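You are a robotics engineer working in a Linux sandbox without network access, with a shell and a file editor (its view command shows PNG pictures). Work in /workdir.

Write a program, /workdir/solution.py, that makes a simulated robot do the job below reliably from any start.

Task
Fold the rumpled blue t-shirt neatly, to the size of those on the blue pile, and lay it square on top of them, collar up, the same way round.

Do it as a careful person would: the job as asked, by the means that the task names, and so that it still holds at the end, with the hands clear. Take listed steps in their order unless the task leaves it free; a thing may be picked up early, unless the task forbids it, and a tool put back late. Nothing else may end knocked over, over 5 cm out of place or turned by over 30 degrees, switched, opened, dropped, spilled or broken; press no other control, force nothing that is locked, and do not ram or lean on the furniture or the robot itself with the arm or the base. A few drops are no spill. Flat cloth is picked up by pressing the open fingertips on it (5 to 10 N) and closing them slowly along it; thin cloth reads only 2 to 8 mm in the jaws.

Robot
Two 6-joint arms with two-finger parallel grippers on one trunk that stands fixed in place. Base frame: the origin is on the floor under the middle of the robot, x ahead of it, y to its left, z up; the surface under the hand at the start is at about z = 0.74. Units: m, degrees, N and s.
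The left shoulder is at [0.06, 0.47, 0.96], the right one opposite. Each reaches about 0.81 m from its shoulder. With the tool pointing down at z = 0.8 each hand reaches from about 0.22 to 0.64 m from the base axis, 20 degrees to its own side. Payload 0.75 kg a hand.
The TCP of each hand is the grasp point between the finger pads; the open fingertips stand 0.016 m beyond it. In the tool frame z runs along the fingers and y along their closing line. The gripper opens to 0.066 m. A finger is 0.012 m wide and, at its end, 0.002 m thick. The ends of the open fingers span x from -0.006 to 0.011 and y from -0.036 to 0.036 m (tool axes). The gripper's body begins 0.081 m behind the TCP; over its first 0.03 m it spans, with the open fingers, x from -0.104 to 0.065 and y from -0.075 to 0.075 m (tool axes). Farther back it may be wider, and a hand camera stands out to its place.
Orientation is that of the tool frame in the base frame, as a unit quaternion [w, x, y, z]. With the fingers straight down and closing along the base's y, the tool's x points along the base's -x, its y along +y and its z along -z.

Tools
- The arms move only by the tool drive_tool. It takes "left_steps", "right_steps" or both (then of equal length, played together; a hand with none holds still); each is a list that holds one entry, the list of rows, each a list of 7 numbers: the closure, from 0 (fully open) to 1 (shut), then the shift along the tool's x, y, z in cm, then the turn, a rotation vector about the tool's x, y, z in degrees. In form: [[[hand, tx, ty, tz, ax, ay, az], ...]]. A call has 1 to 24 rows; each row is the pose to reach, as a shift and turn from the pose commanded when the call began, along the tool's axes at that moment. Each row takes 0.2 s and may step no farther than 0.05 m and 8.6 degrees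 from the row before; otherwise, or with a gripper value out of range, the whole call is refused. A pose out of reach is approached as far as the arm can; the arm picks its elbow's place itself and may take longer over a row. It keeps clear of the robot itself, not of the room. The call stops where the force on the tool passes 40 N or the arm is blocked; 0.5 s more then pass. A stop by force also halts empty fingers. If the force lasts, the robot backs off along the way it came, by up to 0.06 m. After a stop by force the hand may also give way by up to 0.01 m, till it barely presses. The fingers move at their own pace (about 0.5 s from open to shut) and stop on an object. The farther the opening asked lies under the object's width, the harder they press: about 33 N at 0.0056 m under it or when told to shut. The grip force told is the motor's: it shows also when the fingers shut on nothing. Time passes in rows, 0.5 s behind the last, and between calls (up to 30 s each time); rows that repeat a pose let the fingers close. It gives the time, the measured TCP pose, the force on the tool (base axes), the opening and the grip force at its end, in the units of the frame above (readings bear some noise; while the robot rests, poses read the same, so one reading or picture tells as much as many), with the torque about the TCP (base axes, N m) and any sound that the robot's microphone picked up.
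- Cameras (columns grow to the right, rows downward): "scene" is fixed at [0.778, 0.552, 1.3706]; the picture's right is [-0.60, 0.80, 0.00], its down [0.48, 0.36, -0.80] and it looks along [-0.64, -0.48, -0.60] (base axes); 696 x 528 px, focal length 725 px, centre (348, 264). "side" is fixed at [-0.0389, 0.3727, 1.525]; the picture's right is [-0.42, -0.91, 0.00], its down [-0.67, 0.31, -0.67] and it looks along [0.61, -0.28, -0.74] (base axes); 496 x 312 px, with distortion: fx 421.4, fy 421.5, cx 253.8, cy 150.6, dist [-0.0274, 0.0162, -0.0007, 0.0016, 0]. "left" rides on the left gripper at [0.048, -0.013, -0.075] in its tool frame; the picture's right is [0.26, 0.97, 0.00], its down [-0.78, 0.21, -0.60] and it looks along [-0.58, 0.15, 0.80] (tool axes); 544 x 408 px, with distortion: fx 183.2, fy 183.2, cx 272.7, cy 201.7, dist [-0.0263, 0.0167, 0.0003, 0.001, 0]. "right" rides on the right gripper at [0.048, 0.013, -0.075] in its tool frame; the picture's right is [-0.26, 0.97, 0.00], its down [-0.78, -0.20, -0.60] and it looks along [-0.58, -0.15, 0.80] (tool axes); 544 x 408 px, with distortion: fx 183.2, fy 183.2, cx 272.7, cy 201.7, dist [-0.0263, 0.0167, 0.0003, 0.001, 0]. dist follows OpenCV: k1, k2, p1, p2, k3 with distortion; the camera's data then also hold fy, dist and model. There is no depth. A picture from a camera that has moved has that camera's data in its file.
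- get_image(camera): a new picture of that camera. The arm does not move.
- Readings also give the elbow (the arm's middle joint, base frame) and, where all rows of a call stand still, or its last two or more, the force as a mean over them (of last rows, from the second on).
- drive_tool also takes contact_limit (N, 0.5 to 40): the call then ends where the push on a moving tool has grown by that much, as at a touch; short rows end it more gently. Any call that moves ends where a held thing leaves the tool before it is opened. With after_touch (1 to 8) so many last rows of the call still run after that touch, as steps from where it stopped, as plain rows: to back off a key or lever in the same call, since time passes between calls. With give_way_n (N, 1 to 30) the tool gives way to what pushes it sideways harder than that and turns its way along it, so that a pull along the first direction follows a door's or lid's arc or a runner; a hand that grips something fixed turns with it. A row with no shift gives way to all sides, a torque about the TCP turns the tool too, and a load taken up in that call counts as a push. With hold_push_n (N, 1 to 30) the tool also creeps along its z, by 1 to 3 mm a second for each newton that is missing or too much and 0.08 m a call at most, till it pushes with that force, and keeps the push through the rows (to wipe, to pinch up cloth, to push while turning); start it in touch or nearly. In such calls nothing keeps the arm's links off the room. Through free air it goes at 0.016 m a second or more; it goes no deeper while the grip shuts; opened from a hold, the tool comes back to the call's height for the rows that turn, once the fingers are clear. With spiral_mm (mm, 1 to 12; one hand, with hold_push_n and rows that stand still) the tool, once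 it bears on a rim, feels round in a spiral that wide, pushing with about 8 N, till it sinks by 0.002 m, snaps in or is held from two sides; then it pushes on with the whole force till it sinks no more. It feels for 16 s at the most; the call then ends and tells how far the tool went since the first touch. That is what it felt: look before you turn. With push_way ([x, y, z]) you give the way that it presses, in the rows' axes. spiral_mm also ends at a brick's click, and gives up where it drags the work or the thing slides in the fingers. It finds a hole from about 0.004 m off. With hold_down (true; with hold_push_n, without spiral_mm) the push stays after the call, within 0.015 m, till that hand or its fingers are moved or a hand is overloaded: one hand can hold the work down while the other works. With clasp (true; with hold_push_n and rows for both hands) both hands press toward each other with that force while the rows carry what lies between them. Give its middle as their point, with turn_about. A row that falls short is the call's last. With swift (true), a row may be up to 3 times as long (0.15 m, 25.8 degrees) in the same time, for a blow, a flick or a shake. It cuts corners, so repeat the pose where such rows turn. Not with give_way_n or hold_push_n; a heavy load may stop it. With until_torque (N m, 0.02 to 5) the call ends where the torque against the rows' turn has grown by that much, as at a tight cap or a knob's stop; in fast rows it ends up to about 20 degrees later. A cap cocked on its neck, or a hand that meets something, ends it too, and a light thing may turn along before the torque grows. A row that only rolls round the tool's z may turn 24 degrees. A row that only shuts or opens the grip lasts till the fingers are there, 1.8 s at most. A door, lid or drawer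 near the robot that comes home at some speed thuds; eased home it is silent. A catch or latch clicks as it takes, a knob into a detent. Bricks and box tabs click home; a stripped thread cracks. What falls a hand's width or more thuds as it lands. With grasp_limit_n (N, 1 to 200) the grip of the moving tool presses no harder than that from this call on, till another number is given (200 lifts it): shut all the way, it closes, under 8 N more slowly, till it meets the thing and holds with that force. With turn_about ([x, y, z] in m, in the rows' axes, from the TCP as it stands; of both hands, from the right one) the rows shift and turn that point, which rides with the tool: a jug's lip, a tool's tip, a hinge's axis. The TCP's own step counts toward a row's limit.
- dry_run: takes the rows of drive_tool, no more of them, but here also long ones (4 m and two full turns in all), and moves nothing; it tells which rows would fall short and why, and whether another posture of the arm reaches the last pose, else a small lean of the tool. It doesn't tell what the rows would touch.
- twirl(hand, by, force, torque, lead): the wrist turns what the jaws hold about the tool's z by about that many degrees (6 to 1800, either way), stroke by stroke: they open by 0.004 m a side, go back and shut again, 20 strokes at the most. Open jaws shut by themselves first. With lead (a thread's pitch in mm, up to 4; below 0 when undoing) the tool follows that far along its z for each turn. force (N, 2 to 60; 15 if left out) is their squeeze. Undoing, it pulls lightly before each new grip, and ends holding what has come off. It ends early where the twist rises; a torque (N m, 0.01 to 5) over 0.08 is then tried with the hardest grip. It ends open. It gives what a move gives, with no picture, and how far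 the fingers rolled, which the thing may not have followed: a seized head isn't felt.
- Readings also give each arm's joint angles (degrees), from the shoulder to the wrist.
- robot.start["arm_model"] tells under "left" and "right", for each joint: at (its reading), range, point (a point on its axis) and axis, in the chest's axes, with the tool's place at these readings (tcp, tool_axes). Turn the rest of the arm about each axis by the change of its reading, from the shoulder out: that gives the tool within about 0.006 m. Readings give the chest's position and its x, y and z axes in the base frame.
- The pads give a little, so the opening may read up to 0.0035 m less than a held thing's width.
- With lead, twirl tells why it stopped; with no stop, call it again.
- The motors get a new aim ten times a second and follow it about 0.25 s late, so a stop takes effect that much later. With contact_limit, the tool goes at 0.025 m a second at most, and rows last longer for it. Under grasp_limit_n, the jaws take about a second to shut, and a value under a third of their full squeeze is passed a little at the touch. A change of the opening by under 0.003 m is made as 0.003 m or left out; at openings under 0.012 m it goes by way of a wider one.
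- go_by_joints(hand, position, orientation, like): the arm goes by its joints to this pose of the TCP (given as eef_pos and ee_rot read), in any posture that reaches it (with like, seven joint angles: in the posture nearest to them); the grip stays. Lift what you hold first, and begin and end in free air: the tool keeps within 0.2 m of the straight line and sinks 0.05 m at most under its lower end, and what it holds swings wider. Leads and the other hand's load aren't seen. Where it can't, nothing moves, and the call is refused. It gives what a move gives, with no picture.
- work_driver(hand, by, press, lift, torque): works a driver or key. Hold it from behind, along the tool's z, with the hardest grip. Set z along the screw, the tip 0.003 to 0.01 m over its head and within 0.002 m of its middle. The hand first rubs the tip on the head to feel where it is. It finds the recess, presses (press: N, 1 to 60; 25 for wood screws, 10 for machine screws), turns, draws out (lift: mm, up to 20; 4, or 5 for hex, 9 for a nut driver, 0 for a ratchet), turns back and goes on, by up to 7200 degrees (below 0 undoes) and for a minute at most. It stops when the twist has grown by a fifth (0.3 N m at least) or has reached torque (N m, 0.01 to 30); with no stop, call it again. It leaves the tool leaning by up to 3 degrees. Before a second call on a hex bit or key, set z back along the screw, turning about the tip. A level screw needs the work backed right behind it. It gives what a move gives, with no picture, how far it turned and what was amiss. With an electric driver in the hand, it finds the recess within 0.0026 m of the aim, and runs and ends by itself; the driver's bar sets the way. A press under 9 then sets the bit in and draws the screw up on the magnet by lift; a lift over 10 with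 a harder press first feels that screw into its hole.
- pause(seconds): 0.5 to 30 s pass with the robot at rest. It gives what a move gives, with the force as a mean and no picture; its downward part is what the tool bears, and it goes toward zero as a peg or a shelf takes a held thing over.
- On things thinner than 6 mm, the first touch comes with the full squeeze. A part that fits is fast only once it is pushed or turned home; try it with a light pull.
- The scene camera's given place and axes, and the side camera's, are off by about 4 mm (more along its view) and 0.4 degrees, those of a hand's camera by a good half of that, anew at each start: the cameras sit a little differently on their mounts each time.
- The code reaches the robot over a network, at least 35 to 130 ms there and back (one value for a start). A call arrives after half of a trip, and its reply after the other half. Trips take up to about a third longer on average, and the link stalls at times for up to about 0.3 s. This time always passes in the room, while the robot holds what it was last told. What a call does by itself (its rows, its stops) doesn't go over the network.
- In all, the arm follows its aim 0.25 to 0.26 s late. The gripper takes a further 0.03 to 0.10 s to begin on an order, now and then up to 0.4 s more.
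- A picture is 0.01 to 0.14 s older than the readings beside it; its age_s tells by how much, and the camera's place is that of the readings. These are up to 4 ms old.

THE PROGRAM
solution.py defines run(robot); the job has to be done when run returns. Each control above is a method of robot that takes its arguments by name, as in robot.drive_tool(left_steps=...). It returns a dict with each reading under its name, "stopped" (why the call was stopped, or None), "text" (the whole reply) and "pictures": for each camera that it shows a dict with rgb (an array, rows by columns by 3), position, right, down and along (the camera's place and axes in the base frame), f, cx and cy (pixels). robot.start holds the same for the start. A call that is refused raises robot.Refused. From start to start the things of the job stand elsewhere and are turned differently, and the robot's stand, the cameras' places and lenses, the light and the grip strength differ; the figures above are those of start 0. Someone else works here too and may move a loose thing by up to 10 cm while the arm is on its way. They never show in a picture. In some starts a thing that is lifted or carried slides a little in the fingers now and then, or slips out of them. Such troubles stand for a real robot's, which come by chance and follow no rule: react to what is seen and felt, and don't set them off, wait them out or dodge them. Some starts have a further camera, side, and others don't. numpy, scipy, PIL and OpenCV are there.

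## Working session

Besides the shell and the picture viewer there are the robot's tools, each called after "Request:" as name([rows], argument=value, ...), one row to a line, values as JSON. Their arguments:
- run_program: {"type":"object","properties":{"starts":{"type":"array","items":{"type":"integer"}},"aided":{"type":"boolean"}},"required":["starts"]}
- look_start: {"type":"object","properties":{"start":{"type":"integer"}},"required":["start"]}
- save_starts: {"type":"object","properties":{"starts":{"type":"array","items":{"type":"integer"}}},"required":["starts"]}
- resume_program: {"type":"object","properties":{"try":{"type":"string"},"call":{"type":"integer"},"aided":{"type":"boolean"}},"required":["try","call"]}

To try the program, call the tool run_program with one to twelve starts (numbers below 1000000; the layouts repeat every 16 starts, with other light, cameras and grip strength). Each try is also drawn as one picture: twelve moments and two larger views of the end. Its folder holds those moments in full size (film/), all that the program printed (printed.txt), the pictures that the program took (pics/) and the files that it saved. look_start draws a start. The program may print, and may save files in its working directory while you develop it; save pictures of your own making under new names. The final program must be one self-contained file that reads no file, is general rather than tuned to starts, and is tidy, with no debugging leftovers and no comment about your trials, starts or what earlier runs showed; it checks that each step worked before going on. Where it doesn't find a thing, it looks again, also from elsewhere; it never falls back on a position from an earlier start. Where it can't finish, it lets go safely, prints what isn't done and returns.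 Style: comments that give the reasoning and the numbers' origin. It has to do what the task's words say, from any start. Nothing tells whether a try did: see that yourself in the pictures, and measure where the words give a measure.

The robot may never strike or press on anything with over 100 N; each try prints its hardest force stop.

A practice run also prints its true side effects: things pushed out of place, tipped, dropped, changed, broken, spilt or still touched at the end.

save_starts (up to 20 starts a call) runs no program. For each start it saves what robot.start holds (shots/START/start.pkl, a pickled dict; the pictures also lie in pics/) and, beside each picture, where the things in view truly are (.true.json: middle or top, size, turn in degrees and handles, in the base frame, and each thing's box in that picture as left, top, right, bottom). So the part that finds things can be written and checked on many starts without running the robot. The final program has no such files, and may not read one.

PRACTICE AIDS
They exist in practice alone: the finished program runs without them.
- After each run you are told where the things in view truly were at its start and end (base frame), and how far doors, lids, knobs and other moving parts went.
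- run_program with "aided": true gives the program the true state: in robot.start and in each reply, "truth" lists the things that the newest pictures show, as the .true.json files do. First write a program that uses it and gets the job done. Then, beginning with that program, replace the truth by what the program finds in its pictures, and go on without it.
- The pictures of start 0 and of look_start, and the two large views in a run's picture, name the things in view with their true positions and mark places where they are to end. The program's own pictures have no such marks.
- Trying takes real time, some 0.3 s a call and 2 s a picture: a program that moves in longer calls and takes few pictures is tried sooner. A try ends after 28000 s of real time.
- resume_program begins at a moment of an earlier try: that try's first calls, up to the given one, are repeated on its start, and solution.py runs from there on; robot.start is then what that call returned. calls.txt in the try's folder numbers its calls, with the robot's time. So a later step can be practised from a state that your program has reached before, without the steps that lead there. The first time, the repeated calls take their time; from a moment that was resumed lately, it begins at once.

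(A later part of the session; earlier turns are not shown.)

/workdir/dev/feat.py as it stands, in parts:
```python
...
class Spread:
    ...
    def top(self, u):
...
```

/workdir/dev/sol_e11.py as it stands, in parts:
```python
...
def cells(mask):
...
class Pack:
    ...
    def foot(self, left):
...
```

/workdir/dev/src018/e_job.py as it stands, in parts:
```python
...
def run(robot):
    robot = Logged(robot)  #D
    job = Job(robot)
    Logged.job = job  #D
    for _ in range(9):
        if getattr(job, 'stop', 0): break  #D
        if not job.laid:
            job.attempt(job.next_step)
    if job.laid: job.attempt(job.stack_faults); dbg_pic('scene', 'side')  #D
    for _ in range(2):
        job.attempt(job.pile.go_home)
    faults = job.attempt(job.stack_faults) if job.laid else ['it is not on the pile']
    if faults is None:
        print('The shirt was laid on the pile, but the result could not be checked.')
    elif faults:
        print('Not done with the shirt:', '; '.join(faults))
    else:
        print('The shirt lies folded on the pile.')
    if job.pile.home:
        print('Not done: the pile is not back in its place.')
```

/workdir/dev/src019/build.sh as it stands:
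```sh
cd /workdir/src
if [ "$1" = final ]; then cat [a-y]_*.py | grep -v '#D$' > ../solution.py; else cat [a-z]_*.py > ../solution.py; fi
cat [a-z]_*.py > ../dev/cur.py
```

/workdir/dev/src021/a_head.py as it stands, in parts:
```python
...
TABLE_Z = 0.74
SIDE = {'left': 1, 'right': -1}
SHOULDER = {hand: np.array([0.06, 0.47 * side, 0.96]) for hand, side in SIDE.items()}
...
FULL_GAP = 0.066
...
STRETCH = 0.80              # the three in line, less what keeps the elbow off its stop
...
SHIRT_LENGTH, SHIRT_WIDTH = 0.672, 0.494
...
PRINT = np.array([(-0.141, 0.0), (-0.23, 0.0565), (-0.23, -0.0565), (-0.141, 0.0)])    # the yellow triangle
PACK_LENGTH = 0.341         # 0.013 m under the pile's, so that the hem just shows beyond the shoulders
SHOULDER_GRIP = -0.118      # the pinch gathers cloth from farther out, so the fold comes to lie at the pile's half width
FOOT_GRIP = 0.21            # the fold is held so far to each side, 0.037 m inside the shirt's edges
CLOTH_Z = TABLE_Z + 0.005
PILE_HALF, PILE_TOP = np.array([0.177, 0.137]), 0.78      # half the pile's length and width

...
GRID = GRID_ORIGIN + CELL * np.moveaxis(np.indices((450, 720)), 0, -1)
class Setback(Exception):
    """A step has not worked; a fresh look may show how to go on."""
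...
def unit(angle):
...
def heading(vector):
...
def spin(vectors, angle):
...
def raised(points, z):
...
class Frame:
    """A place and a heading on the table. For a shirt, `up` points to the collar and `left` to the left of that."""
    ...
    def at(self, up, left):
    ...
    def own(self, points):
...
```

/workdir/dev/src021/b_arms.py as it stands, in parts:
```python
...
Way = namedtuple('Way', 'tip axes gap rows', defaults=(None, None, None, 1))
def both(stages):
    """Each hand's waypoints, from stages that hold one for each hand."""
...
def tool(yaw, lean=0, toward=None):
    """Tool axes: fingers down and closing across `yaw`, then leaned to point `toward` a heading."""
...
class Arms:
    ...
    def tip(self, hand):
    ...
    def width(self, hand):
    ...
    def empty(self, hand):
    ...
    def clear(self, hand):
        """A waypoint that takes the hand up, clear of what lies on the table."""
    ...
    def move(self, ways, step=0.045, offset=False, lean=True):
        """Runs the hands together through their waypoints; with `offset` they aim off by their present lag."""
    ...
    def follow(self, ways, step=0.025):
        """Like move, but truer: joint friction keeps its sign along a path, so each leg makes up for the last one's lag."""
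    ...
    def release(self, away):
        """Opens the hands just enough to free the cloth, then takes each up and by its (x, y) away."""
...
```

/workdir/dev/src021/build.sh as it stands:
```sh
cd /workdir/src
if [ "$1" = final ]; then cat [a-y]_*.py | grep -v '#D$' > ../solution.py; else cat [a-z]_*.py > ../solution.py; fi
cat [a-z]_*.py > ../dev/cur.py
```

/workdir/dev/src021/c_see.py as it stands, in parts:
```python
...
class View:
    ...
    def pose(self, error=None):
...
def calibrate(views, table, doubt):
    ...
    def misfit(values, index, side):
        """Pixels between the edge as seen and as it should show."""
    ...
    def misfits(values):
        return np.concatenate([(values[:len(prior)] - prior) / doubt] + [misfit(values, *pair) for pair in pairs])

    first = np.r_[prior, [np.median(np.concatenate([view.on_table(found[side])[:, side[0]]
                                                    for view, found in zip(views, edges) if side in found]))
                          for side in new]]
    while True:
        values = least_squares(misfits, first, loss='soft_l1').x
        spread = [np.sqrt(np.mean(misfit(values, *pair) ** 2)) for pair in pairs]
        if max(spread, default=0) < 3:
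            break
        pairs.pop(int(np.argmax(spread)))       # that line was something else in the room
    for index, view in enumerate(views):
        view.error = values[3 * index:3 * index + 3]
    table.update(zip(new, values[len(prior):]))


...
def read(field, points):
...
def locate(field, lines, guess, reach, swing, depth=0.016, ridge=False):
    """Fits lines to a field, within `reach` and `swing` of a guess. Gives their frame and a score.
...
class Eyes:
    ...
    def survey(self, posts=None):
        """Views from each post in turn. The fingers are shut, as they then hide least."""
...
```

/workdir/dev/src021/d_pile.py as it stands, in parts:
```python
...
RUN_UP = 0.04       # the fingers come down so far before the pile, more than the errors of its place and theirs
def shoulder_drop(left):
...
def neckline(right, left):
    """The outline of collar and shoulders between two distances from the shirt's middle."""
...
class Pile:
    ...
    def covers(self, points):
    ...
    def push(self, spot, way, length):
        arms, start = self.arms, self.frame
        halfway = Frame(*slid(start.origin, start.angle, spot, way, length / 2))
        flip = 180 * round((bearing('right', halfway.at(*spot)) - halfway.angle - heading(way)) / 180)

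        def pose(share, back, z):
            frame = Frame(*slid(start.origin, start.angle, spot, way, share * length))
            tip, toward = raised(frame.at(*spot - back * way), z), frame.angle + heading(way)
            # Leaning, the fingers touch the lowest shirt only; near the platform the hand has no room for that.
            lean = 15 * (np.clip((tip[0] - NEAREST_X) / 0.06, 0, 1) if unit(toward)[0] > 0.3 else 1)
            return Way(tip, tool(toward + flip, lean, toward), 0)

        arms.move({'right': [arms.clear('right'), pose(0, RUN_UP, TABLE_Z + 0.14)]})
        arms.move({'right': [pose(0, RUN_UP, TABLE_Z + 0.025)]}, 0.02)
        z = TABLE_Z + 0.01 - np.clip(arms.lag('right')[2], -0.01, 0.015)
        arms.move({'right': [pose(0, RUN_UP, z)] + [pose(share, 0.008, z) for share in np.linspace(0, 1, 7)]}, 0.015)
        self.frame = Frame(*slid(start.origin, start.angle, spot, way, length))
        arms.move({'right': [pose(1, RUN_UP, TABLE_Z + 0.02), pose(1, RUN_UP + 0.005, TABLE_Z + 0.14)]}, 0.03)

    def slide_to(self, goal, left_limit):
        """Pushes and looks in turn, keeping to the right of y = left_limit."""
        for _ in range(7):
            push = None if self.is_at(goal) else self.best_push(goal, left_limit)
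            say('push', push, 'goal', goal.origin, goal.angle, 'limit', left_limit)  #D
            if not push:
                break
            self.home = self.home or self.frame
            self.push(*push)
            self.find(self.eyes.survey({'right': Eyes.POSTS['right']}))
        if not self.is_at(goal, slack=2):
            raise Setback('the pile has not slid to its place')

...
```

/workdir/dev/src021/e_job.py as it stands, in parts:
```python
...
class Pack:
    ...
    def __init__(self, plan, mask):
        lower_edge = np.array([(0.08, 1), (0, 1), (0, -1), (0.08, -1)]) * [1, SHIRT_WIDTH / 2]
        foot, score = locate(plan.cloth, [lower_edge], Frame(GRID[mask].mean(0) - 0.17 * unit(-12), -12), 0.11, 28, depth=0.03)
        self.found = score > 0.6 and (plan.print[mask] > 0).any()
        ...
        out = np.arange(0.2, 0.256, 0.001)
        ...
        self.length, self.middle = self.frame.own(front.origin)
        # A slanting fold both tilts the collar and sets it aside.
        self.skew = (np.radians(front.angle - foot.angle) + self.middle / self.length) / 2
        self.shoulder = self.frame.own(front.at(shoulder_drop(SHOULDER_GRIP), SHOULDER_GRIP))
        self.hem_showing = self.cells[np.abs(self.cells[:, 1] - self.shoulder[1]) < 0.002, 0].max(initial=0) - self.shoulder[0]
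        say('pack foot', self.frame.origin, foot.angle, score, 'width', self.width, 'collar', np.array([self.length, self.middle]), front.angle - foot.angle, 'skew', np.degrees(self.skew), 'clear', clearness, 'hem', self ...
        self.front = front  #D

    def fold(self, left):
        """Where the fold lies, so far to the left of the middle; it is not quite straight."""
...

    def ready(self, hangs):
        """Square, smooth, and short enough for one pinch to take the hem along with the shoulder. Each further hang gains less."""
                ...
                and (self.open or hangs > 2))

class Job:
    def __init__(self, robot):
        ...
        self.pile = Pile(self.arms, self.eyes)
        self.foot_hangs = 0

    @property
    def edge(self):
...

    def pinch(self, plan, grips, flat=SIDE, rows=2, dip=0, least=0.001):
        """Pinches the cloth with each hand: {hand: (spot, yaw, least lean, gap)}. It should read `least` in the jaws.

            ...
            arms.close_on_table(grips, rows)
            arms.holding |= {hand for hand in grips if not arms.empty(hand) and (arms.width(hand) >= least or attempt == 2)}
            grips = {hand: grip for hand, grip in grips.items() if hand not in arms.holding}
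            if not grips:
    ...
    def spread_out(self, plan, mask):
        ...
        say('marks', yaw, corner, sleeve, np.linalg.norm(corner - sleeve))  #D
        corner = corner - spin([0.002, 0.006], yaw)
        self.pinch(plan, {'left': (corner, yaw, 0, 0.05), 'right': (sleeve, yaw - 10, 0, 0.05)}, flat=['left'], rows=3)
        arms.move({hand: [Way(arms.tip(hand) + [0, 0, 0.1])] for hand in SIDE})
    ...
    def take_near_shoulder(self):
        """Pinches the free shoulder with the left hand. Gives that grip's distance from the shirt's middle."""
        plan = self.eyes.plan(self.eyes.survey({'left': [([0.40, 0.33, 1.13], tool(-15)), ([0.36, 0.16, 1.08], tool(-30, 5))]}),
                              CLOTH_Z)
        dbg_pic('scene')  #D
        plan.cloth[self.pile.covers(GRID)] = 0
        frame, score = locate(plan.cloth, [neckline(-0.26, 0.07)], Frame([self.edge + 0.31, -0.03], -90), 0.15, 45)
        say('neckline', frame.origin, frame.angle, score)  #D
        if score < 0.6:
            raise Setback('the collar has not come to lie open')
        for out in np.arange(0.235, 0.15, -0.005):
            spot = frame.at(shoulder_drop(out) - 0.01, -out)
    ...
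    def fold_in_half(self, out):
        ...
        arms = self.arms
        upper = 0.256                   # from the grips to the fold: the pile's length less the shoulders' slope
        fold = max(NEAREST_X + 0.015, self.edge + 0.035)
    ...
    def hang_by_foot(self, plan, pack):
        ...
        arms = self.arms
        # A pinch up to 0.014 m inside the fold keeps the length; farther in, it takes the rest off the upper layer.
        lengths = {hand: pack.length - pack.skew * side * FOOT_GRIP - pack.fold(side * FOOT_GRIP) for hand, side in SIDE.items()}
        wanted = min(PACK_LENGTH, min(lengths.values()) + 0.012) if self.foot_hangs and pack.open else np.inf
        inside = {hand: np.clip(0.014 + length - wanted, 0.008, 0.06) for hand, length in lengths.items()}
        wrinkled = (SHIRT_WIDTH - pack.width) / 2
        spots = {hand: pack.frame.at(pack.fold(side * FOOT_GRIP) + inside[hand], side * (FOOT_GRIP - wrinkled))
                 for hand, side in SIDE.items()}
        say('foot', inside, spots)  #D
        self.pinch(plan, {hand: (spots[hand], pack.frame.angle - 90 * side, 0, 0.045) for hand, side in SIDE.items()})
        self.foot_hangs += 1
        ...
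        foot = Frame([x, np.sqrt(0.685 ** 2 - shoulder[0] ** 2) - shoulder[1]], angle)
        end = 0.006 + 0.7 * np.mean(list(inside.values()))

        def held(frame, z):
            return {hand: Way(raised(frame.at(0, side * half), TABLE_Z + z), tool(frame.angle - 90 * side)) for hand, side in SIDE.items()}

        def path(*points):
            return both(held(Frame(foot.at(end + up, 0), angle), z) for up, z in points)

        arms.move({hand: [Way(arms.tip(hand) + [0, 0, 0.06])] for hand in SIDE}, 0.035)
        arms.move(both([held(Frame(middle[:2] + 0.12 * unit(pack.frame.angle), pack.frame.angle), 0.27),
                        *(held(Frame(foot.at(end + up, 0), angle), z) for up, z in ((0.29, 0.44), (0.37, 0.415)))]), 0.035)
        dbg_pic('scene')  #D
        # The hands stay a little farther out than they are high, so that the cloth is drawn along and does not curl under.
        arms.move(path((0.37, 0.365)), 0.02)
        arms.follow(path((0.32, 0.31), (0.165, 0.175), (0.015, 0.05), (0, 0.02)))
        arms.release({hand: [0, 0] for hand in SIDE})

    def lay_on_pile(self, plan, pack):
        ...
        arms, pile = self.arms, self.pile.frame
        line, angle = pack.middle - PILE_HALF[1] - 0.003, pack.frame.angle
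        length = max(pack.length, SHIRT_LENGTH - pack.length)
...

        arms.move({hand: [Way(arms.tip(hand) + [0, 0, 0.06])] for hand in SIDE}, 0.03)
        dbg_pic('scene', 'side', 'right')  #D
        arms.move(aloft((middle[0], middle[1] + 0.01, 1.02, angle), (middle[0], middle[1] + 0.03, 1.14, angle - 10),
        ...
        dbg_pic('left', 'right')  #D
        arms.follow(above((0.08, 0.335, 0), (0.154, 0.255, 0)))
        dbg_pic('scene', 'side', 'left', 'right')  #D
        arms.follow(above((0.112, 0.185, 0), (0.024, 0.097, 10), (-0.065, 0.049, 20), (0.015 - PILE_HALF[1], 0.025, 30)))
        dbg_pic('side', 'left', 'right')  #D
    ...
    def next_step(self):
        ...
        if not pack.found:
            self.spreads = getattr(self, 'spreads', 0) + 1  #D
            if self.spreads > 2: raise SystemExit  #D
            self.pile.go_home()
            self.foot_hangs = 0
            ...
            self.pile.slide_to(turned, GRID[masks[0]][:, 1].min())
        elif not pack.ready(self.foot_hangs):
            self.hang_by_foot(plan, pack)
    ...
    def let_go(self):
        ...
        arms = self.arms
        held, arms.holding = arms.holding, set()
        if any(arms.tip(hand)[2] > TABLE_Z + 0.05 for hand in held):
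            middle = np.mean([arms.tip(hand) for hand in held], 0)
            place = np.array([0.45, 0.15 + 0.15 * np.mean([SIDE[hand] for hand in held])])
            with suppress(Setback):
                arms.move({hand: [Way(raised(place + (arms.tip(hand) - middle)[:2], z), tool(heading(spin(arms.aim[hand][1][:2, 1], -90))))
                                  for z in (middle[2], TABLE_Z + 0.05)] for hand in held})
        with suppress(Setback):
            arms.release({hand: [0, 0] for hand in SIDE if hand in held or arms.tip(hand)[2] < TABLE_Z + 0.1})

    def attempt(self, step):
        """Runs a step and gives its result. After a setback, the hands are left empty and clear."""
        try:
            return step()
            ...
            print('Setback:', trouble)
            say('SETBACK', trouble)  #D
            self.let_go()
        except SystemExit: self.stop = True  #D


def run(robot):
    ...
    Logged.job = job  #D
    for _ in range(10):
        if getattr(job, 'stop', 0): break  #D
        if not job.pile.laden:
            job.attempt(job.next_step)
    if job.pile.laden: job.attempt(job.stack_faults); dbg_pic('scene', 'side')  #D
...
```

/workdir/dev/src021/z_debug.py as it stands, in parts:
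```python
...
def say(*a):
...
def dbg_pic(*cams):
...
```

```bash
cd /workdir && python - <<'E'
import re
def sub(f,a,b):
    s=open(f).read(); assert s.count(a)==1,(f,a,s.count(a)); open(f,'w').write(s.replace(a,b))
# 1 calibrate
sub('src/c_see.py','''        spread = [np.sqrt(np.mean(misfit(values, *pair) ** 2)) for pair in pairs]
        if max(spread, default=0) < 3:
            break
        pairs.pop(int(np.argmax(spread)))       # that line was something else in the room
''','''        turned = np.linalg.norm((values[:len(prior)] - prior).reshape(-1, 3), axis=1) > 4 * doubt
        spread = [np.sqrt(np.mean(misfit(first if turned[index] else values, index, side) ** 2)) for index, side in pairs]
        if max(spread, default=0) < 3:
            break
        pairs.pop(int(np.argmax(spread)))       # a line that fits badly, or only a much-turned view, is no edge of the table
''')
# constants
sub('src/a_head.py','''PACK_LENGTH = 0.341         # 0.013 m under the pile's, so that the hem just shows beyond the shoulders
SHOULDER_GRIP = -0.118 ''','''PACK_LENGTH = 0.349         # from fold to collar: about the pile's, with the hem level with the shoulders
SHOULDER_GRIP = -0.121 ''')
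# pack
sub('src/e_job.py','''        # A slanting fold both tilts the collar and sets it aside.
        self.skew = (np.radians(front.angle - foot.angle) + self.middle / self.length) / 2
        self.shoulder = self.frame.own(front.at(shoulder_drop(SHOULDER_GRIP), SHOULDER_GRIP))
        self.hem_showing = self.cells[np.abs(self.cells[:, 1] - self.shoulder[1]) < 0.002, 0].max(initial=0) - self.shoulder[0]
''','''        self.shoulder = self.frame.own(front.at(shoulder_drop(SHOULDER_GRIP), SHOULDER_GRIP))
        # The hem may be hidden at the grip, but it shows on both sides, where the shoulders slope away.
        self.hem = np.interp(self.shoulder[1], [-0.2, 0.2], [self.top(-0.2), self.top(0.2)])
''')
sub('src/e_job.py',"""'skew', np.degrees(self.skew), 'clear', clearness, 'hem', self.hem_showing,""","""'clear', clearness, 'hem', self.hem - self.shoulder[0], self.top(self.shoulder[1]) - self.shoulder[0],""")
s=open('src/e_job.py').read()
a=s.index('    def ready(self, hangs):'); b=s.index('class Job:')
s=s[:a]+'''    def top(self, left):
        return self.cells[np.abs(self.cells[:, 1] - left) < 0.003, 0].max(initial=0)


'''+s[b:]
open('src/e_job.py','w').write(s)
sub('src/e_job.py','''rows=2, dip=0, least=0.001):
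        """Pinches the cloth with each hand: {hand: (spot, yaw, least lean, gap)}. It should read `least` in the jaws.''','''rows=2, dip=0):
        """Pinches the cloth with each hand: {hand: (spot, yaw, least lean, gap)}.''')
sub('src/e_job.py','''            arms.holding |= {hand for hand in grips if not arms.empty(hand) and (arms.width(hand) >= least or attempt == 2)}
''','''            # Under 1 mm, the jaws hold just a shred of the edge; that is put up with only at the last attempt.
            arms.holding |= {hand for hand in grips if arms.width(hand) >= 0.001 or (attempt == 2 and not arms.empty(hand))}
''')
# near shoulder
sub('src/e_job.py','''        plan = self.eyes.plan(self.eyes.survey({'left': [([0.40, 0.33, 1.13], tool(-15)), ([0.36, 0.16, 1.08], tool(-30, 5))]}),
                              CLOTH_Z)
        dbg_pic('scene')  #D
        plan.cloth[self.pile.covers(GRID)] = 0
        frame, score = locate(plan.cloth, [neckline(-0.26, 0.07)], Frame([self.edge + 0.31, -0.03], -90), 0.15, 45)
        say('neckline', frame.origin, frame.angle, score)  #D
        if score < 0.6:
            raise Setback('the collar has not come to lie open')
''','''        for posts in ([([0.40, 0.33, 1.13], tool(-15)), ([0.36, 0.16, 1.08], tool(-30, 5))],
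                      [([0.36, 0.26, 1.16], tool(-25)), ([0.33, 0.12, 1.03], tool(-20, 5))]):
            plan = self.eyes.plan(self.eyes.survey({'left': posts}), CLOTH_Z)
            dbg_pic('scene')  #D
            plan.cloth[self.pile.covers(GRID)] = 0
            frame, score = locate(plan.cloth, [neckline(-0.26, 0.07)], Frame([self.edge + 0.31, -0.03], -90), 0.15, 45)
            say('neckline', frame.origin, frame.angle, score)  #D
            if score > 0.6:
                break
        else:
            raise Setback('the collar has not come to lie open')
''')
sub('src/e_job.py','upper = 0.256 ','upper = 0.262 ')
# hang
sub('src/e_job.py','''        # A pinch up to 0.014 m inside the fold keeps the length; farther in, it takes the rest off the upper layer.
        lengths = {hand: pack.length - pack.skew * side * FOOT_GRIP - pack.fold(side * FOOT_GRIP) for hand, side in SIDE.items()}
        wanted = min(PACK_LENGTH, min(lengths.values()) + 0.012) if self.foot_hangs and pack.open else np.inf
        inside = {hand: np.clip(0.014 + length - wanted, 0.008, 0.06) for hand, length in lengths.items()}
        wrinkled = (SHIRT_WIDTH - pack.width) / 2
        spots = {hand: pack.frame.at(pack.fold(side * FOOT_GRIP) + inside[hand], side * (FOOT_GRIP - wrinkled))
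                 for hand, side in SIDE.items()}
        say('foot', inside, spots)  #D
''','''        wrinkled = (SHIRT_WIDTH - pack.width) / 2
        spots = {hand: pack.frame.at(pack.fold(side * FOOT_GRIP) + FOLD_GRIP, side * (FOOT_GRIP - wrinkled))
                 for hand, side in SIDE.items()}
''')
sub('src/a_head.py','''CLOTH_Z = TABLE_Z + 0.005
''','''FOLD_GRIP = 0.008           # and so far inside it; a deeper pinch would pleat the upper layer
CLOTH_Z = TABLE_Z + 0.005
''')
sub('src/e_job.py','''        end = 0.006 + 0.7 * np.mean(list(inside.values()))

        def held(frame, z):
            return {hand: Way(raised(frame.at(0, side * half), TABLE_Z + z), tool(frame.angle - 90 * side)) for hand, side in SIDE.items()}

        def path(*points):
            return both(held(Frame(foot.at(end + up, 0), angle), z) for up, z in points)

        arms.move({hand: [Way(arms.tip(hand) + [0, 0, 0.06])] for hand in SIDE}, 0.035)
        arms.move(both([held(Frame(middle[:2] + 0.12 * unit(pack.frame.angle), pack.frame.angle), 0.27),
                        *(held(Frame(foot.at(end + up, 0), angle), z) for up, z in ((0.29, 0.44), (0.37, 0.415)))]), 0.035)
        dbg_pic('scene')  #D
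        # The hands stay a little farther out than they are high, so that the cloth is drawn along and does not curl under.
        arms.move(path((0.37, 0.365)), 0.02)
        arms.follow(path((0.32, 0.31), (0.165, 0.175), (0.015, 0.05), (0, 0.02)))
''','''
        def held(frame, up, z, eased=0):
            return {hand: Way(raised(frame.at(up, side * (half - eased)), TABLE_Z + z), tool(frame.angle - 90 * side))
                    for hand, side in SIDE.items()}

        def path(*points):
            return both(held(foot, *point) for point in points)

        arms.move({hand: [Way(arms.tip(hand) + [0, 0, 0.06])] for hand in SIDE}, 0.035)
        arms.move(both([held(Frame(middle[:2], pack.frame.angle), 0.12, 0.27), held(foot, 0.30, 0.445), held(foot, 0.385, 0.42)]), 0.035)
        dbg_pic('scene')  #D
        # The hands stay a little farther out than they are high, so that the cloth is drawn along and does not curl under.
        # They ease the stretch before they open, or the fold would snap toward the hand that opens last.
        arms.move(path((0.385, 0.37)), 0.02)
        arms.follow(path((0.332, 0.31), (0.177, 0.175), (0.027, 0.05, 0.002), (0.012, 0.02, 0.005)))
''')
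# lay
s=open('src/e_job.py').read()
a=s.index("        line, angle = pack.middle - PILE_HALF[1] - 0.003"); b=s.index("        arms.move({hand: [Way(arms.tip(hand) + [0, 0, 0.06])] for hand in SIDE}, 0.03)\n")
s=s[:a]+'''        line, angle, yaw = pack.middle - PILE_HALF[1] - 0.003, pack.frame.angle, {'left': -90, 'right': 70}
        # The right hand closes square to the shoulder's edge and has to hold both layers. Its inner finger starts on both;
        # the outer one stands beyond both, lower by a layer's thickness, and sweeps them in.
        near = np.clip(pack.hem, pack.shoulder[0] - 0.015, pack.shoulder[0]) + 0.002
        gap = np.clip(2 * (pack.top(pack.shoulder[1]) + 0.014 - near), 0.05, FULL_GAP)
        spots = {'right': (near, pack.shoulder[1]), 'left': (pack.fold(line) + FOLD_GRIP, line)}
        self.pinch(plan, {'right': (pack.frame.at(*spots['right']), angle + yaw['right'], 0, gap)}, rows=3, dip=-3)
        self.pinch(plan, {'left': (pack.frame.at(*spots['left']), angle + yaw['left'], 12, 0.045)})
        middle, half = (arms.tip('left') + arms.tip('right')) / 2, np.linalg.norm(arms.tip('left') - arms.tip('right')) / 2
        # How far the middle between the grips lies above that of the pack; the stretch is 0.006 m to each side.
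        centre = (spots['left'][0] + spots['right'][0] - max(pack.length, pack.hem)) / 2 - 0.004
        half += 0.006
        say('span', 2 * half, 'L', pack.length, 'hem', pack.hem - pack.shoulder[0], 'gap', gap, 'c', centre, 'hangs', self.foot_hangs)  #D

        def aloft(*points):
            return {hand: [Way(raised(Frame([x, y], turned).at(-side * half, 0), z), tool(turned + yaw[hand]))
                           for x, y, z, turned in points] for hand, side in SIDE.items()}

        def above(*points):
            """Waypoints from (left of the pile's middle, height over its top, share of the change to the last pose).

            In that pose the stretch is eased, so that the fold does not snap, and the right hand leans out of the way.
            """
            ways = {hand: [] for hand in SIDE}
            for left, z, share in points:
                # High over the pile, both hands keep back as far as the left one needs to reach.
                ups, apart = centre + 0.005 * (1 - share) - np.arange(0, 0.06, 0.002), half - 0.007 * share
                reach = np.linalg.norm(raised(pile.at(ups - apart, left), PILE_TOP + z) - SHOULDER['left'], axis=1)
                up = ups[np.argmin(np.maximum(reach, STRETCH - 0.004))]
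                ways['left'].append(Way(raised(pile.at(up - apart, left), PILE_TOP + z), tool(pile.angle + yaw['left'])))
                ways['right'].append(Way(raised(pile.at(up + apart, left + 0.005 + 0.011 * share), PILE_TOP + z),
                                         tool(pile.angle + yaw['right'], 30 * share, pile.angle + 90)))
            return ways

'''+s[b:]
open('src/e_job.py','w').write(s)
sub('src/e_job.py','(0.154, 0.255, 0)','(0.154, 0.252, 0)')
sub('src/e_job.py','(0.024, 0.097, 10), (-0.065, 0.049, 20), (0.015 - PILE_HALF[1], 0.025, 30)','(0.024, 0.097, 0.33), (-0.065, 0.049, 0.67), (0.015 - PILE_HALF[1], 0.025, 1)')
sub('src/e_job.py','elif not pack.ready(self.foot_hangs):','elif self.foot_hangs < (1 if pack.open else 3):')
# let go
s=open('src/e_job.py').read()
a=s.index("        held, arms.holding = arms.holding, set()"); b=s.index("    def attempt(self")
s=s[:a]+'''        held, arms.holding = arms.holding, set()
        if any(arms.tip(hand)[2] > TABLE_Z + 0.05 for hand in held):
            middle = np.mean([arms.tip(hand) for hand in held], 0)
            place = np.array([0.45, 0.2 + 0.1 * np.mean([SIDE[hand] for hand in held])])
            with suppress(Setback):
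                arms.move({hand: [arms.clear(hand), Way([0.36, 0.5 * SIDE[hand], 1.13], tool(0))] for hand in SIDE if hand not in held})
                arms.move({hand: [Way(raised(place + (arms.tip(hand) - middle)[:2], z),
                                      tool(heading(spin(arms.aim[hand][1][:2, 1], -90)) if len(held) > 1 else 0))
                                  for z in (middle[2], TABLE_Z + 0.05)] for hand in held})
        with suppress(Setback):
            arms.release({hand: [0, 0] for hand in SIDE if hand in held or arms.tip(hand)[2] < TABLE_Z + 0.1})

'''+s[b:]
open('src/e_job.py','w').write(s)
# pile
sub('src/d_pile.py','''        arms.move({'right': [pose(0, RUN_UP, z)] + [pose(share, 0.008, z) for share in np.linspace(0, 1, 7)]}, 0.015)
''','''        short = 0.003 if self.laden else 0.008      # the fingers' thickness, less their lag under the heavier pile
        arms.move({'right': [pose(0, RUN_UP, z)] + [pose(share, short, z) for share in np.linspace(0, 1, 7)]}, 0.015)
''')
sub('src/d_pile.py','''        arms.move({'right': [pose(1, RUN_UP, TABLE_Z + 0.02), pose(1, RUN_UP + 0.005, TABLE_Z + 0.14)]}, 0.03)
''','''        # The fingers rise as they draw back: the arm lags, and tips dragged over the table would jam on it.
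        arms.move({'right': [pose(1, 0.025, TABLE_Z + 0.035), pose(1, RUN_UP + 0.005, TABLE_Z + 0.06),
                             pose(1, RUN_UP + 0.01, TABLE_Z + 0.14)]}, 0.03)
''')
sub('src/d_pile.py','for _ in range(7):','for _ in range(9):')
E
bash src/build.sh && V=1 python dev/mock2.py 0 14 109 2>&1 | cut -c1-200 | grep -v -E "^(pile|push|pinch)"
```

```text
The shirt lies folded on the pile.
0 t 257.8
variant 7
pack foot [0.294 0.208] 4.0 0.4208081 width 0.494 collar [ 0.324 -0.033] 1.5 clear 0.048981894 hem -0.077 -0.069 foot [-0.004, 0.04, 0.04, -0.003, 0.001]
marks 0.046 [0.497 0.478] [ 0.361 -0.038] 0.533
neckline [ 0.547 -0.064] -86.0 0.7911174
half: fold 0.29 hem 0.593 upper 0.262 y {'right': -0.035407087034314166, 'left': 0.5195929129656858} out 0.235
pack foot [0.294 0.286] -4.0 0.9907158 width 0.494 collar [ 0.292 -0.042] -10.0 clear 0.0 hem 0.026 0.027 foot [-0.0, 0.0, -0.0, -0.001, -0.001]
pack foot [0.294 0.286] -4.0 0.9907158 width 0.494 collar [ 0.292 -0.042] -10.0 clear 0.0 hem 0.026 0.027 foot [-0.0, 0.0, -0.0, -0.001, -0.001]
pack foot [0.35  0.202] -21.0 0.98713344 width 0.494 collar [0.343 0.   ] 0.0 clear 0.88266635 hem 0.016 0.016 foot [0.001, 0.001, 0.001, 0.001, 0.002]
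span 0.322 L 0.343 hem 0.016 gap 0.055 c -0.011 hangs 1
laid on [ 0.444 -0.315] -80.681
stack [ 0. -0.] 0.0 0.9572582 overhang 0.002
stack [-0.  0.] 0.0 0.9597064 overhang 0.001
The shirt lies folded on the pile.
14 t 231.6
variant 5
pack foot [0.384 0.152] 3.5 0.41019604 width 0.494 collar [ 0.326 -0.033] 1.5 clear 0.049051758 hem -0.08 -0.071 foot [0.002, 0.04, 0.04, -0.002, -0.001]
marks -1.14 [0.592 0.42 ] [ 0.451 -0.098] 0.536
neckline [ 0.542 -0.061] -90.0 0.8139837
half: fold 0.321 hem 0.624 upper 0.262 y {'right': -0.07579636566103404, 'left': 0.47920363433896596} out 0.235
pack foot [0.325 0.246] -4.0 0.9912733 width 0.494 collar [ 0.292 -0.042] -10.0 clear 0.0 hem 0.027 0.026 foot [-0.001, -0.001, -0.001, 0.0, -0.0]
pack foot [0.325 0.246] -4.0 0.9912733 width 0.494 collar [ 0.292 -0.042] -10.0 clear 0.0 hem 0.027 0.026 foot [-0.001, -0.001, -0.001, 0.0, -0.0]
pack foot [0.362 0.188] -21.0 0.9933067 width 0.494 collar [0.343 0.   ] 0.0 clear 0.88199294 hem 0.015 0.015 foot [0.001, 0.001, 0.001, 0.0, 0.0]
span 0.323 L 0.343 hem 0.015 gap 0.055 c -0.012 hangs 1
laid on [ 0.459 -0.322] -74.92
stack [-0. -0.] 0.0 0.94530034 overhang 0.002
stack [-0.  0.] 0.0 0.9631112 overhang 0.001
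The shirt lies folded on the pile.
109 t 259.0
variant 6
pack foot [0.384 0.137] 13.5 0.37819636 width 0.494 collar [ 0.327 -0.024] 4.0 clear 0.05383812 hem -0.084 -0.074 foot [0.0, 0.04, 0.04, -0.006, 0.001]
marks 9.207 [0.541 0.435] [ 0.498 -0.105] 0.542
neckline [ 0.606 -0.07 ] -85.5 0.86850744
half: fold 0.328 hem 0.631 upper 0.262 y {'right': -0.08515445633046487, 'left': 0.4698455436695351} out 0.235
pack foot [0.331 0.236] -4.0 0.99292403 width 0.494 collar [ 0.292 -0.042] -10.0 clear 0.0 hem 0.026 0.027 foot [0.0, 0.001, 0.0, -0.0, -0.001]
pack foot [0.331 0.236] -4.0 0.99292403 width 0.494 collar [ 0.292 -0.042] -10.0 clear 0.0 hem 0.026 0.027 foot [0.0, 0.001, 0.0, -0.0, -0.001]
pack foot [0.369 0.18 ] -21.0 0.9900693 width 0.494 collar [0.343 0.   ] 0.0 clear 0.8816384 hem 0.016 0.015 foot [0.0, 0.001, 0.001, 0.001, 0.001]
span 0.322 L 0.343 hem 0.016 gap 0.055 c -0.012 hangs 1
laid on [ 0.469 -0.311] -78.05
stack [-0. -0.] -0.5 0.9425646 overhang 0.002
stack [ 0. -0.] 0.0 0.9488984 overhang 0.002
```

```bash
cd /workdir && ls runs/021_start608 runs/021_start608/film; ls runs/021_start608/pics | head -8; S=618 python dev/t19.py 021 | cut -c1-200 | head; S=618 python dev/t18.py 021 1 | tail -3
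```

```text
runs/021_start608:
calls.txt
dbg.txt
film
film.png
log.pkl
pics
printed.txt
solution.py

runs/021_start608/film:
00_0s.png
01_32s.png
02_51s.png
03_66s.png
04_89s.png
05_113s.png
06_150s.png
07_183s.png
08_222s.png
09_270s.png
10_301s.png
11_366s.png
000_left.json
000_left.png
000_right.json
000_right.png
000_scene.json
000_scene.png
000_side.json
000_side.png
021 s618 [0.21 0.4  0.47] {(0, -1): 0.286, (0, 1): 0.985, (1, -1): -0.562, (1, 1): 0.637}
```

```bash
cd /workdir && python - <<'E'
def sub(f,a,b):
    s=open(f).read(); assert s.count(a)==1,(f,a,s.count(a)); open(f,'w').write(s.replace(a,b))
sub('src/e_job.py','''        corner = corner - spin([0.002, 0.006], yaw)
''','''        if not 0.46 < np.linalg.norm(corner - sleeve) < 0.64:       # 0.555 m of cloth lie between the two
            raise Setback('the shirt lies too much in a heap to tell its corner and sleeve')
        corner = corner - spin([0.002, 0.006], yaw)
''')
sub('src/e_job.py','''            self.spreads = getattr(self, 'spreads', 0) + 1  #D
            if self.spreads > 2: raise SystemExit  #D
''','')
sub('src/e_job.py','''        except SystemExit: self.stop = True  #D
''','')
sub('src/e_job.py','''            say('SETBACK', trouble)  #D
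''','''            say('SETBACK', trouble)  #D
            self.setbacks += 1
''')
sub('src/e_job.py','''        self.foot_hangs = 0

    @property''','''        self.foot_hangs = self.setbacks = 0

    @property''')
sub('src/e_job.py','''    for _ in range(10):
        if getattr(job, 'stop', 0): break  #D
        if not job.pile.laden:
''','''    for _ in range(9):      # four steps do the job when all goes well
        if not job.pile.laden and job.setbacks < 4:
''')
E
grep -h "^marks" runs/0{16,17,18,19,21}*/dbg.txt | awk '{print $NF}' | sort -n | tr '\n' ' '; bash src/build.sh && python dev/mock2.py 0 14 2>&1 | cut -c1-200; cp -r src dev/src022
```

```text
0.194 0.373 0.525 0.527 0.53 0.53 0.531 0.532 0.532 0.533 0.533 0.533 0.533 0.533 0.534 0.534 0.534 0.534 0.535 0.535 0.535 0.536 0.536 0.536 0.536 0.536 0.537 0.537 0.537 0.537 0.537 0.537 0.538 0.538 0.538 0.538 0.538 0.539 0.539 0.539 0.539 0.539 0.539 0.54 0.54 0.54 0.54 0.54 0.54 0.54 0.541 0.541 0.542 0.542 0.542 0.542 0.543 0.543 0.543 0.543 0.544 0.545 0.624 The shirt lies folded on the pile.
0 t 257.8
The shirt lies folded on the pile.
14 t 231.6
```

```bash
cd /workdir && sed -i 's/if not 0.46 < np.linalg.norm(corner - sleeve) < 0.64: /if not 0.48 < np.linalg.norm(corner - sleeve) < 0.60: /' src/e_job.py && bash src/build.sh && cp src/* dev/src022/ && python dev/mock2.py 0 | cut -c1-200
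```

```text
The shirt lies folded on the pile.
0 t 257.8
```

Request:
run_program(starts=[704,705,706,707,708,710,712,714,715,717,718,719])

```text
start 704: the program ran to its end; ended at 296 s after 199 calls; force stops 0; side effects: none; picture: runs/022_start704/film.png
truly, at the start (base frame, m): blue t-shirt middle [0.421, 0.17, 0.758], its own corners (two of the hem, then the upper outer ends) [[0.475, 0.498, 0.742], [0.5, 0.479, 0.742], [0.412, -0.069, 0.741], [0.47, -0.061, 0.761]], the middle of its top edge [0.34, 0.13, 0.741], 31% lying open; folded blue t-shirt middle [0.462, -0.291, 0.769], turned -89.0 degrees; folded blue t-shirt middle [0.48, -0.298, 0.749], turned -91.0 degrees
truly, at the end (base frame, m): blue t-shirt middle [0.455, -0.28, 0.799], its own corners (two of the hem, then the upper outer ends) [[0.596, -0.322, 0.781], [0.582, -0.32, 0.786], [0.451, -0.25, 0.809], [0.529, -0.321, 0.78]], the middle of its top edge [0.618, -0.291, 0.786], 26% lying open; folded blue t-shirt middle [0.469, -0.303, 0.769], turned -89.0 degrees; folded blue t-shirt middle [0.489, -0.297, 0.749], turned -91.0 degrees
The shirt lies folded on the pile.

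start 705: the program ran to its end; ended at 181 s after 136 calls; force stops 0; side effects: none; picture: runs/022_start705/film.png
truly, at the start (base frame, m): blue t-shirt middle [0.511, 0.127, 0.758], its own corners (two of the hem, then the upper outer ends) [[0.61, 0.444, 0.742], [0.633, 0.422, 0.742], [0.469, -0.108, 0.741], [0.527, -0.109, 0.761]], the middle of its top edge [0.426, 0.099, 0.741], 31% lying open; folded blue t-shirt middle [0.512, -0.341, 0.769], turned -89.0 degrees; folded blue t-shirt middle [0.53, -0.348, 0.749], turned -91.0 degrees
truly, at the end (base frame, m): blue t-shirt middle [0.45, 0.155, 0.749], its own corners (two of the hem, then the upper outer ends) [[0.613, 0.461, 0.742], [0.471, 0.452, 0.742], [0.531, -0.014, 0.741], [0.362, 0.016, 0.755]], the middle of its top edge [0.474, -0.146, 0.742], 45% lying open
Setback: the shirt has left the right hand
Setback: the fingers do not get hold of the cloth
Setback: the shirt lies too much in a heap to tell its corner and sleeve
Setback: the shirt lies too much in a heap to tell its corner and sleeve
Not done with the shirt: it is not on the pile

start 706: the program ran to its end; ended at 296 s after 199 calls; force stops 0; side effects: none; picture: runs/022_start706/film.png
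truly, at the start (base frame, m): blue t-shirt middle [0.435, 0.129, 0.758], its own corners (two of the hem, then the upper outer ends) [[0.487, 0.457, 0.742], [0.513, 0.439, 0.742], [0.427, -0.11, 0.741], [0.485, -0.102, 0.761]], the middle of its top edge [0.354, 0.089, 0.741], 31% lying open; folded blue t-shirt middle [0.462, -0.291, 0.769], turned -89.0 degrees; folded blue t-shirt middle [0.48, -0.298, 0.749], turned -91.0 degrees
truly, at the end (base frame, m): blue t-shirt middle [0.442, -0.296, 0.793], its own corners (two of the hem, then the upper outer ends) [[0.54, -0.301, 0.782], [0.57, -0.308, 0.781], [0.494, -0.279, 0.795], [0.493, -0.341, 0.78]], the middle of its top edge [0.64, -0.284, 0.781], 29% lying open; folded blue t-shirt middle [0.465, -0.292, 0.769], turned -83.0 degrees; folded blue t-shirt middle [0.484, -0.282, 0.749], turned -84.0 degrees
The shirt lies folded on the pile.

start 707: the program ran to its end; ended at 294 s after 199 calls; force stops 0; side effects: none; picture: runs/022_start707/film.png
truly, at the start (base frame, m): blue t-shirt middle [0.518, 0.148, 0.758], its own corners (two of the hem, then the upper outer ends) [[0.508, 0.48, 0.742], [0.536, 0.467, 0.742], [0.555, -0.088, 0.741], [0.61, -0.07, 0.761]], the middle of its top edge [0.446, 0.094, 0.741], 31% lying open; folded blue t-shirt middle [0.462, -0.291, 0.769], turned -89.0 degrees; folded blue t-shirt middle [0.48, -0.298, 0.749], turned -91.0 degrees
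truly, at the end (base frame, m): blue t-shirt middle [0.387, -0.293, 0.79], its own corners (two of the hem, then the upper outer ends) [[0.243, -0.402, 0.761], [0.261, -0.202, 0.742], [0.485, -0.222, 0.805], [0.478, -0.347, 0.78]], the middle of its top edge [0.612, -0.331, 0.781], 31% lying open; folded blue t-shirt middle [0.45, -0.294, 0.769], turned -94.0 degrees; folded blue t-shirt middle [0.468, -0.295, 0.749], turned -94.0 degrees
Not done with the shirt: it lies off the middle; it sticks out over the pile

start 708: the program ran to its end; ended at 289 s after 191 calls; force stops 0; side effects: none; picture: runs/022_start708/film.png
truly, at the start (base frame, m): blue t-shirt middle [0.484, 0.123, 0.758], its own corners (two of the hem, then the upper outer ends) [[0.448, 0.454, 0.742], [0.477, 0.442, 0.742], [0.54, -0.109, 0.741], [0.593, -0.087, 0.761]], the middle of its top edge [0.417, 0.063, 0.741], 31% lying open; folded blue t-shirt middle [0.462, -0.341, 0.769], turned -89.0 degrees; folded blue t-shirt middle [0.48, -0.348, 0.749], turned -91.0 degrees
truly, at the end (base frame, m): blue t-shirt middle [0.425, -0.352, 0.79], its own corners (two of the hem, then the upper outer ends) [[0.523, -0.349, 0.781], [0.572, -0.414, 0.781], [0.531, -0.344, 0.789], [0.441, -0.389, 0.78]], the middle of its top edge [0.613, -0.334, 0.781], 30% lying open; folded blue t-shirt middle [0.473, -0.361, 0.769], turned -92.0 degrees; folded blue t-shirt middle [0.489, -0.361, 0.749], turned -95.0 degrees
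Not done with the shirt: it sticks out over the pile

start 710: the program ran to its end; ended at 328 s after 215 calls; force stops 0; side effects: none; picture: runs/022_start710/film.png
truly, at the start (base frame, m): blue t-shirt middle [0.425, 0.115, 0.758], its own corners (two of the hem, then the upper outer ends) [[0.472, 0.444, 0.742], [0.498, 0.426, 0.742], [0.421, -0.124, 0.741], [0.478, -0.115, 0.761]], the middle of its top edge [0.345, 0.074, 0.741], 31% lying open; folded blue t-shirt middle [0.462, -0.341, 0.769], turned -89.0 degrees; folded blue t-shirt middle [0.48, -0.348, 0.749], turned -91.0 degrees
truly, at the end (base frame, m): blue t-shirt middle [0.444, -0.343, 0.792], its own corners (two of the hem, then the upper outer ends) [[0.594, -0.279, 0.781], [0.603, -0.367, 0.782], [0.486, -0.307, 0.793], [0.491, -0.387, 0.78]], the middle of its top edge [0.614, -0.344, 0.781], 28% lying open; folded blue t-shirt middle [0.457, -0.344, 0.769], turned -88.0 degrees; folded blue t-shirt middle [0.485, -0.345, 0.749], turned -90.0 degrees
The shirt lies folded on the pile.

start 712: the program ran to its end; ended at 383 s after 250 calls; force stops 0; side effects: none; picture: runs/022_start712/film.png
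truly, at the start (base frame, m): blue t-shirt middle [0.431, 0.142, 0.758], its own corners (two of the hem, then the upper outer ends) [[0.456, 0.474, 0.742], [0.483, 0.457, 0.742], [0.443, -0.096, 0.741], [0.5, -0.084, 0.761]], the middle of its top edge [0.354, 0.096, 0.741], 31% lying open; folded blue t-shirt middle [0.462, -0.341, 0.769], turned -89.0 degrees; folded blue t-shirt middle [0.48, -0.348, 0.749], turned -91.0 degrees
truly, at the end (base frame, m): blue t-shirt middle [0.452, -0.328, 0.791], its own corners (two of the hem, then the upper outer ends) [[0.612, -0.334, 0.781], [0.63, -0.423, 0.789], [0.474, -0.287, 0.795], [0.502, -0.364, 0.78]], the middle of its top edge [0.615, -0.328, 0.792], 28% lying open; folded blue t-shirt middle [0.468, -0.334, 0.769], turned -90.0 degrees; folded blue t-shirt middle [0.475, -0.338, 0.749], turned -90.0 degrees
Not done with the shirt: it lies off the middle

start 714: the program ran to its end; ended at 338 s after 226 calls; force stops 0; side effects: none; picture: runs/022_start714/film.png
truly, at the start (base frame, m): blue t-shirt middle [0.526, 0.106, 0.758], its own corners (two of the hem, then the upper outer ends) [[0.571, 0.436, 0.742], [0.597, 0.417, 0.742], [0.524, -0.133, 0.741], [0.581, -0.124, 0.761]], the middle of its top edge [0.446, 0.064, 0.741], 31% lying open; folded blue t-shirt middle [0.512, -0.341, 0.769], turned -89.0 degrees; folded blue t-shirt middle [0.53, -0.348, 0.749], turned -91.0 degrees
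truly, at the end (base frame, m): blue t-shirt middle [0.512, -0.34, 0.791], its own corners (two of the hem, then the upper outer ends) [[0.645, -0.338, 0.781], [0.687, -0.483, 0.775], [0.537, -0.322, 0.794], [0.573, -0.397, 0.78]], the middle of its top edge [0.685, -0.325, 0.783], 28% lying open; folded blue t-shirt middle [0.528, -0.34, 0.769], turned -90.0 degrees; folded blue t-shirt middle [0.535, -0.34, 0.749], turned -92.0 degrees
Not done with the shirt: it sticks out over the pile

start 715: the program ran to its end; ended at 54 s after 45 calls; force stops 0; side effects: none; picture: runs/022_start715/film.png
truly, at the start (base frame, m): blue t-shirt middle [0.498, 0.093, 0.758], its own corners (two of the hem, then the upper outer ends) [[0.537, 0.423, 0.742], [0.563, 0.406, 0.742], [0.5, -0.146, 0.741], [0.557, -0.136, 0.761]], the middle of its top edge [0.419, 0.05, 0.741], 31% lying open; folded blue t-shirt middle [0.462, -0.341, 0.769], turned -89.0 degrees; folded blue t-shirt middle [0.48, -0.348, 0.749], turned -91.0 degrees
truly, at the end (base frame, m): blue t-shirt middle [0.477, 0.206, 0.748], its own corners (two of the hem, then the upper outer ends) [[0.318, 0.537, 0.753], [0.789, 0.489, 0.742], [0.473, 0.068, 0.779], [0.21, 0.032, 0.695]], the middle of its top edge [0.538, -0.078, 0.742], 67% lying open
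Setback: stopped in row 1 (left hand): the arm was blocked; the commanded pose is now the measured one
Setback: the shirt lies too much in a heap to tell its corner and sleeve
Setback: the shirt lies too much in a heap to tell its corner and sleeve
Setback: the shirt lies too much in a heap to tell its corner and sleeve
Not done with the shirt: it is not on the pile

start 717: the program ran to its end; ended at 310 s after 207 calls; force stops 0; side effects: none; picture: runs/022_start717/film.png
truly, at the start (base frame, m): blue t-shirt middle [0.513, 0.12, 0.758], its own corners (two of the hem, then the upper outer ends) [[0.514, 0.453, 0.742], [0.542, 0.438, 0.742], [0.542, -0.117, 0.741], [0.598, -0.101, 0.761]], the middle of its top edge [0.44, 0.068, 0.741], 31% lying open
truly, at the end (base frame, m): blue t-shirt middle [0.493, -0.329, 0.797], its own corners (two of the hem, then the upper outer ends) [[0.614, -0.312, 0.781], [0.617, -0.359, 0.783], [0.541, -0.282, 0.801], [0.506, -0.352, 0.78]], the middle of its top edge [0.692, -0.335, 0.795], 29% lying open; folded blue t-shirt middle [0.514, -0.346, 0.769], turned -88.0 degrees; folded blue t-shirt middle [0.531, -0.344, 0.749], turned -91.0 degrees
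The shirt lies folded on the pile.

start 718: the program ran to its end; ended at 324 s after 215 calls; force stops 0; side effects: none; picture: runs/022_start718/film.png
truly, at the start (base frame, m): blue t-shirt middle [0.515, 0.119, 0.758], its own corners (two of the hem, then the upper outer ends) [[0.574, 0.446, 0.742], [0.599, 0.427, 0.742], [0.502, -0.119, 0.741], [0.56, -0.113, 0.761]], the middle of its top edge [0.434, 0.081, 0.741], 31% lying open; folded blue t-shirt middle [0.512, -0.341, 0.769], turned -89.0 degrees; folded blue t-shirt middle [0.53, -0.348, 0.749], turned -91.0 degrees
truly, at the end (base frame, m): blue t-shirt middle [0.507, -0.352, 0.79], its own corners (two of the hem, then the upper outer ends) [[0.647, -0.307, 0.781], [0.693, -0.446, 0.781], [0.515, -0.355, 0.79], [0.564, -0.383, 0.78]], the middle of its top edge [0.677, -0.337, 0.787], 29% lying open; folded blue t-shirt middle [0.528, -0.353, 0.769], turned -81.0 degrees; folded blue t-shirt middle [0.542, -0.348, 0.749], turned -87.0 degrees
Not done with the shirt: it sticks out over the pile

start 719: the program ran to its end; ended at 293 s after 199 calls; force stops 0; side effects: none; picture: runs/022_start719/film.png
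truly, at the start (base frame, m): blue t-shirt middle [0.491, 0.186, 0.758], its own corners (two of the hem, then the upper outer ends) [[0.477, 0.518, 0.742], [0.505, 0.505, 0.742], [0.531, -0.049, 0.741], [0.586, -0.031, 0.761]], the middle of its top edge [0.42, 0.131, 0.741], 31% lying open; folded blue t-shirt middle [0.462, -0.291, 0.769], turned -89.0 degrees; folded blue t-shirt middle [0.48, -0.298, 0.749], turned -91.0 degrees
truly, at the end (base frame, m): blue t-shirt middle [0.447, -0.286, 0.79], its own corners (two of the hem, then the upper outer ends) [[0.6, -0.225, 0.781], [0.635, -0.345, 0.781], [0.497, -0.251, 0.785], [0.484, -0.317, 0.781]], the middle of its top edge [0.613, -0.269, 0.787], 29% lying open; folded blue t-shirt middle [0.471, -0.293, 0.769], turned -84.0 degrees; folded blue t-shirt middle [0.489, -0.281, 0.749], turned -89.0 degrees
Not done with the shirt: it sticks out over the pile
```

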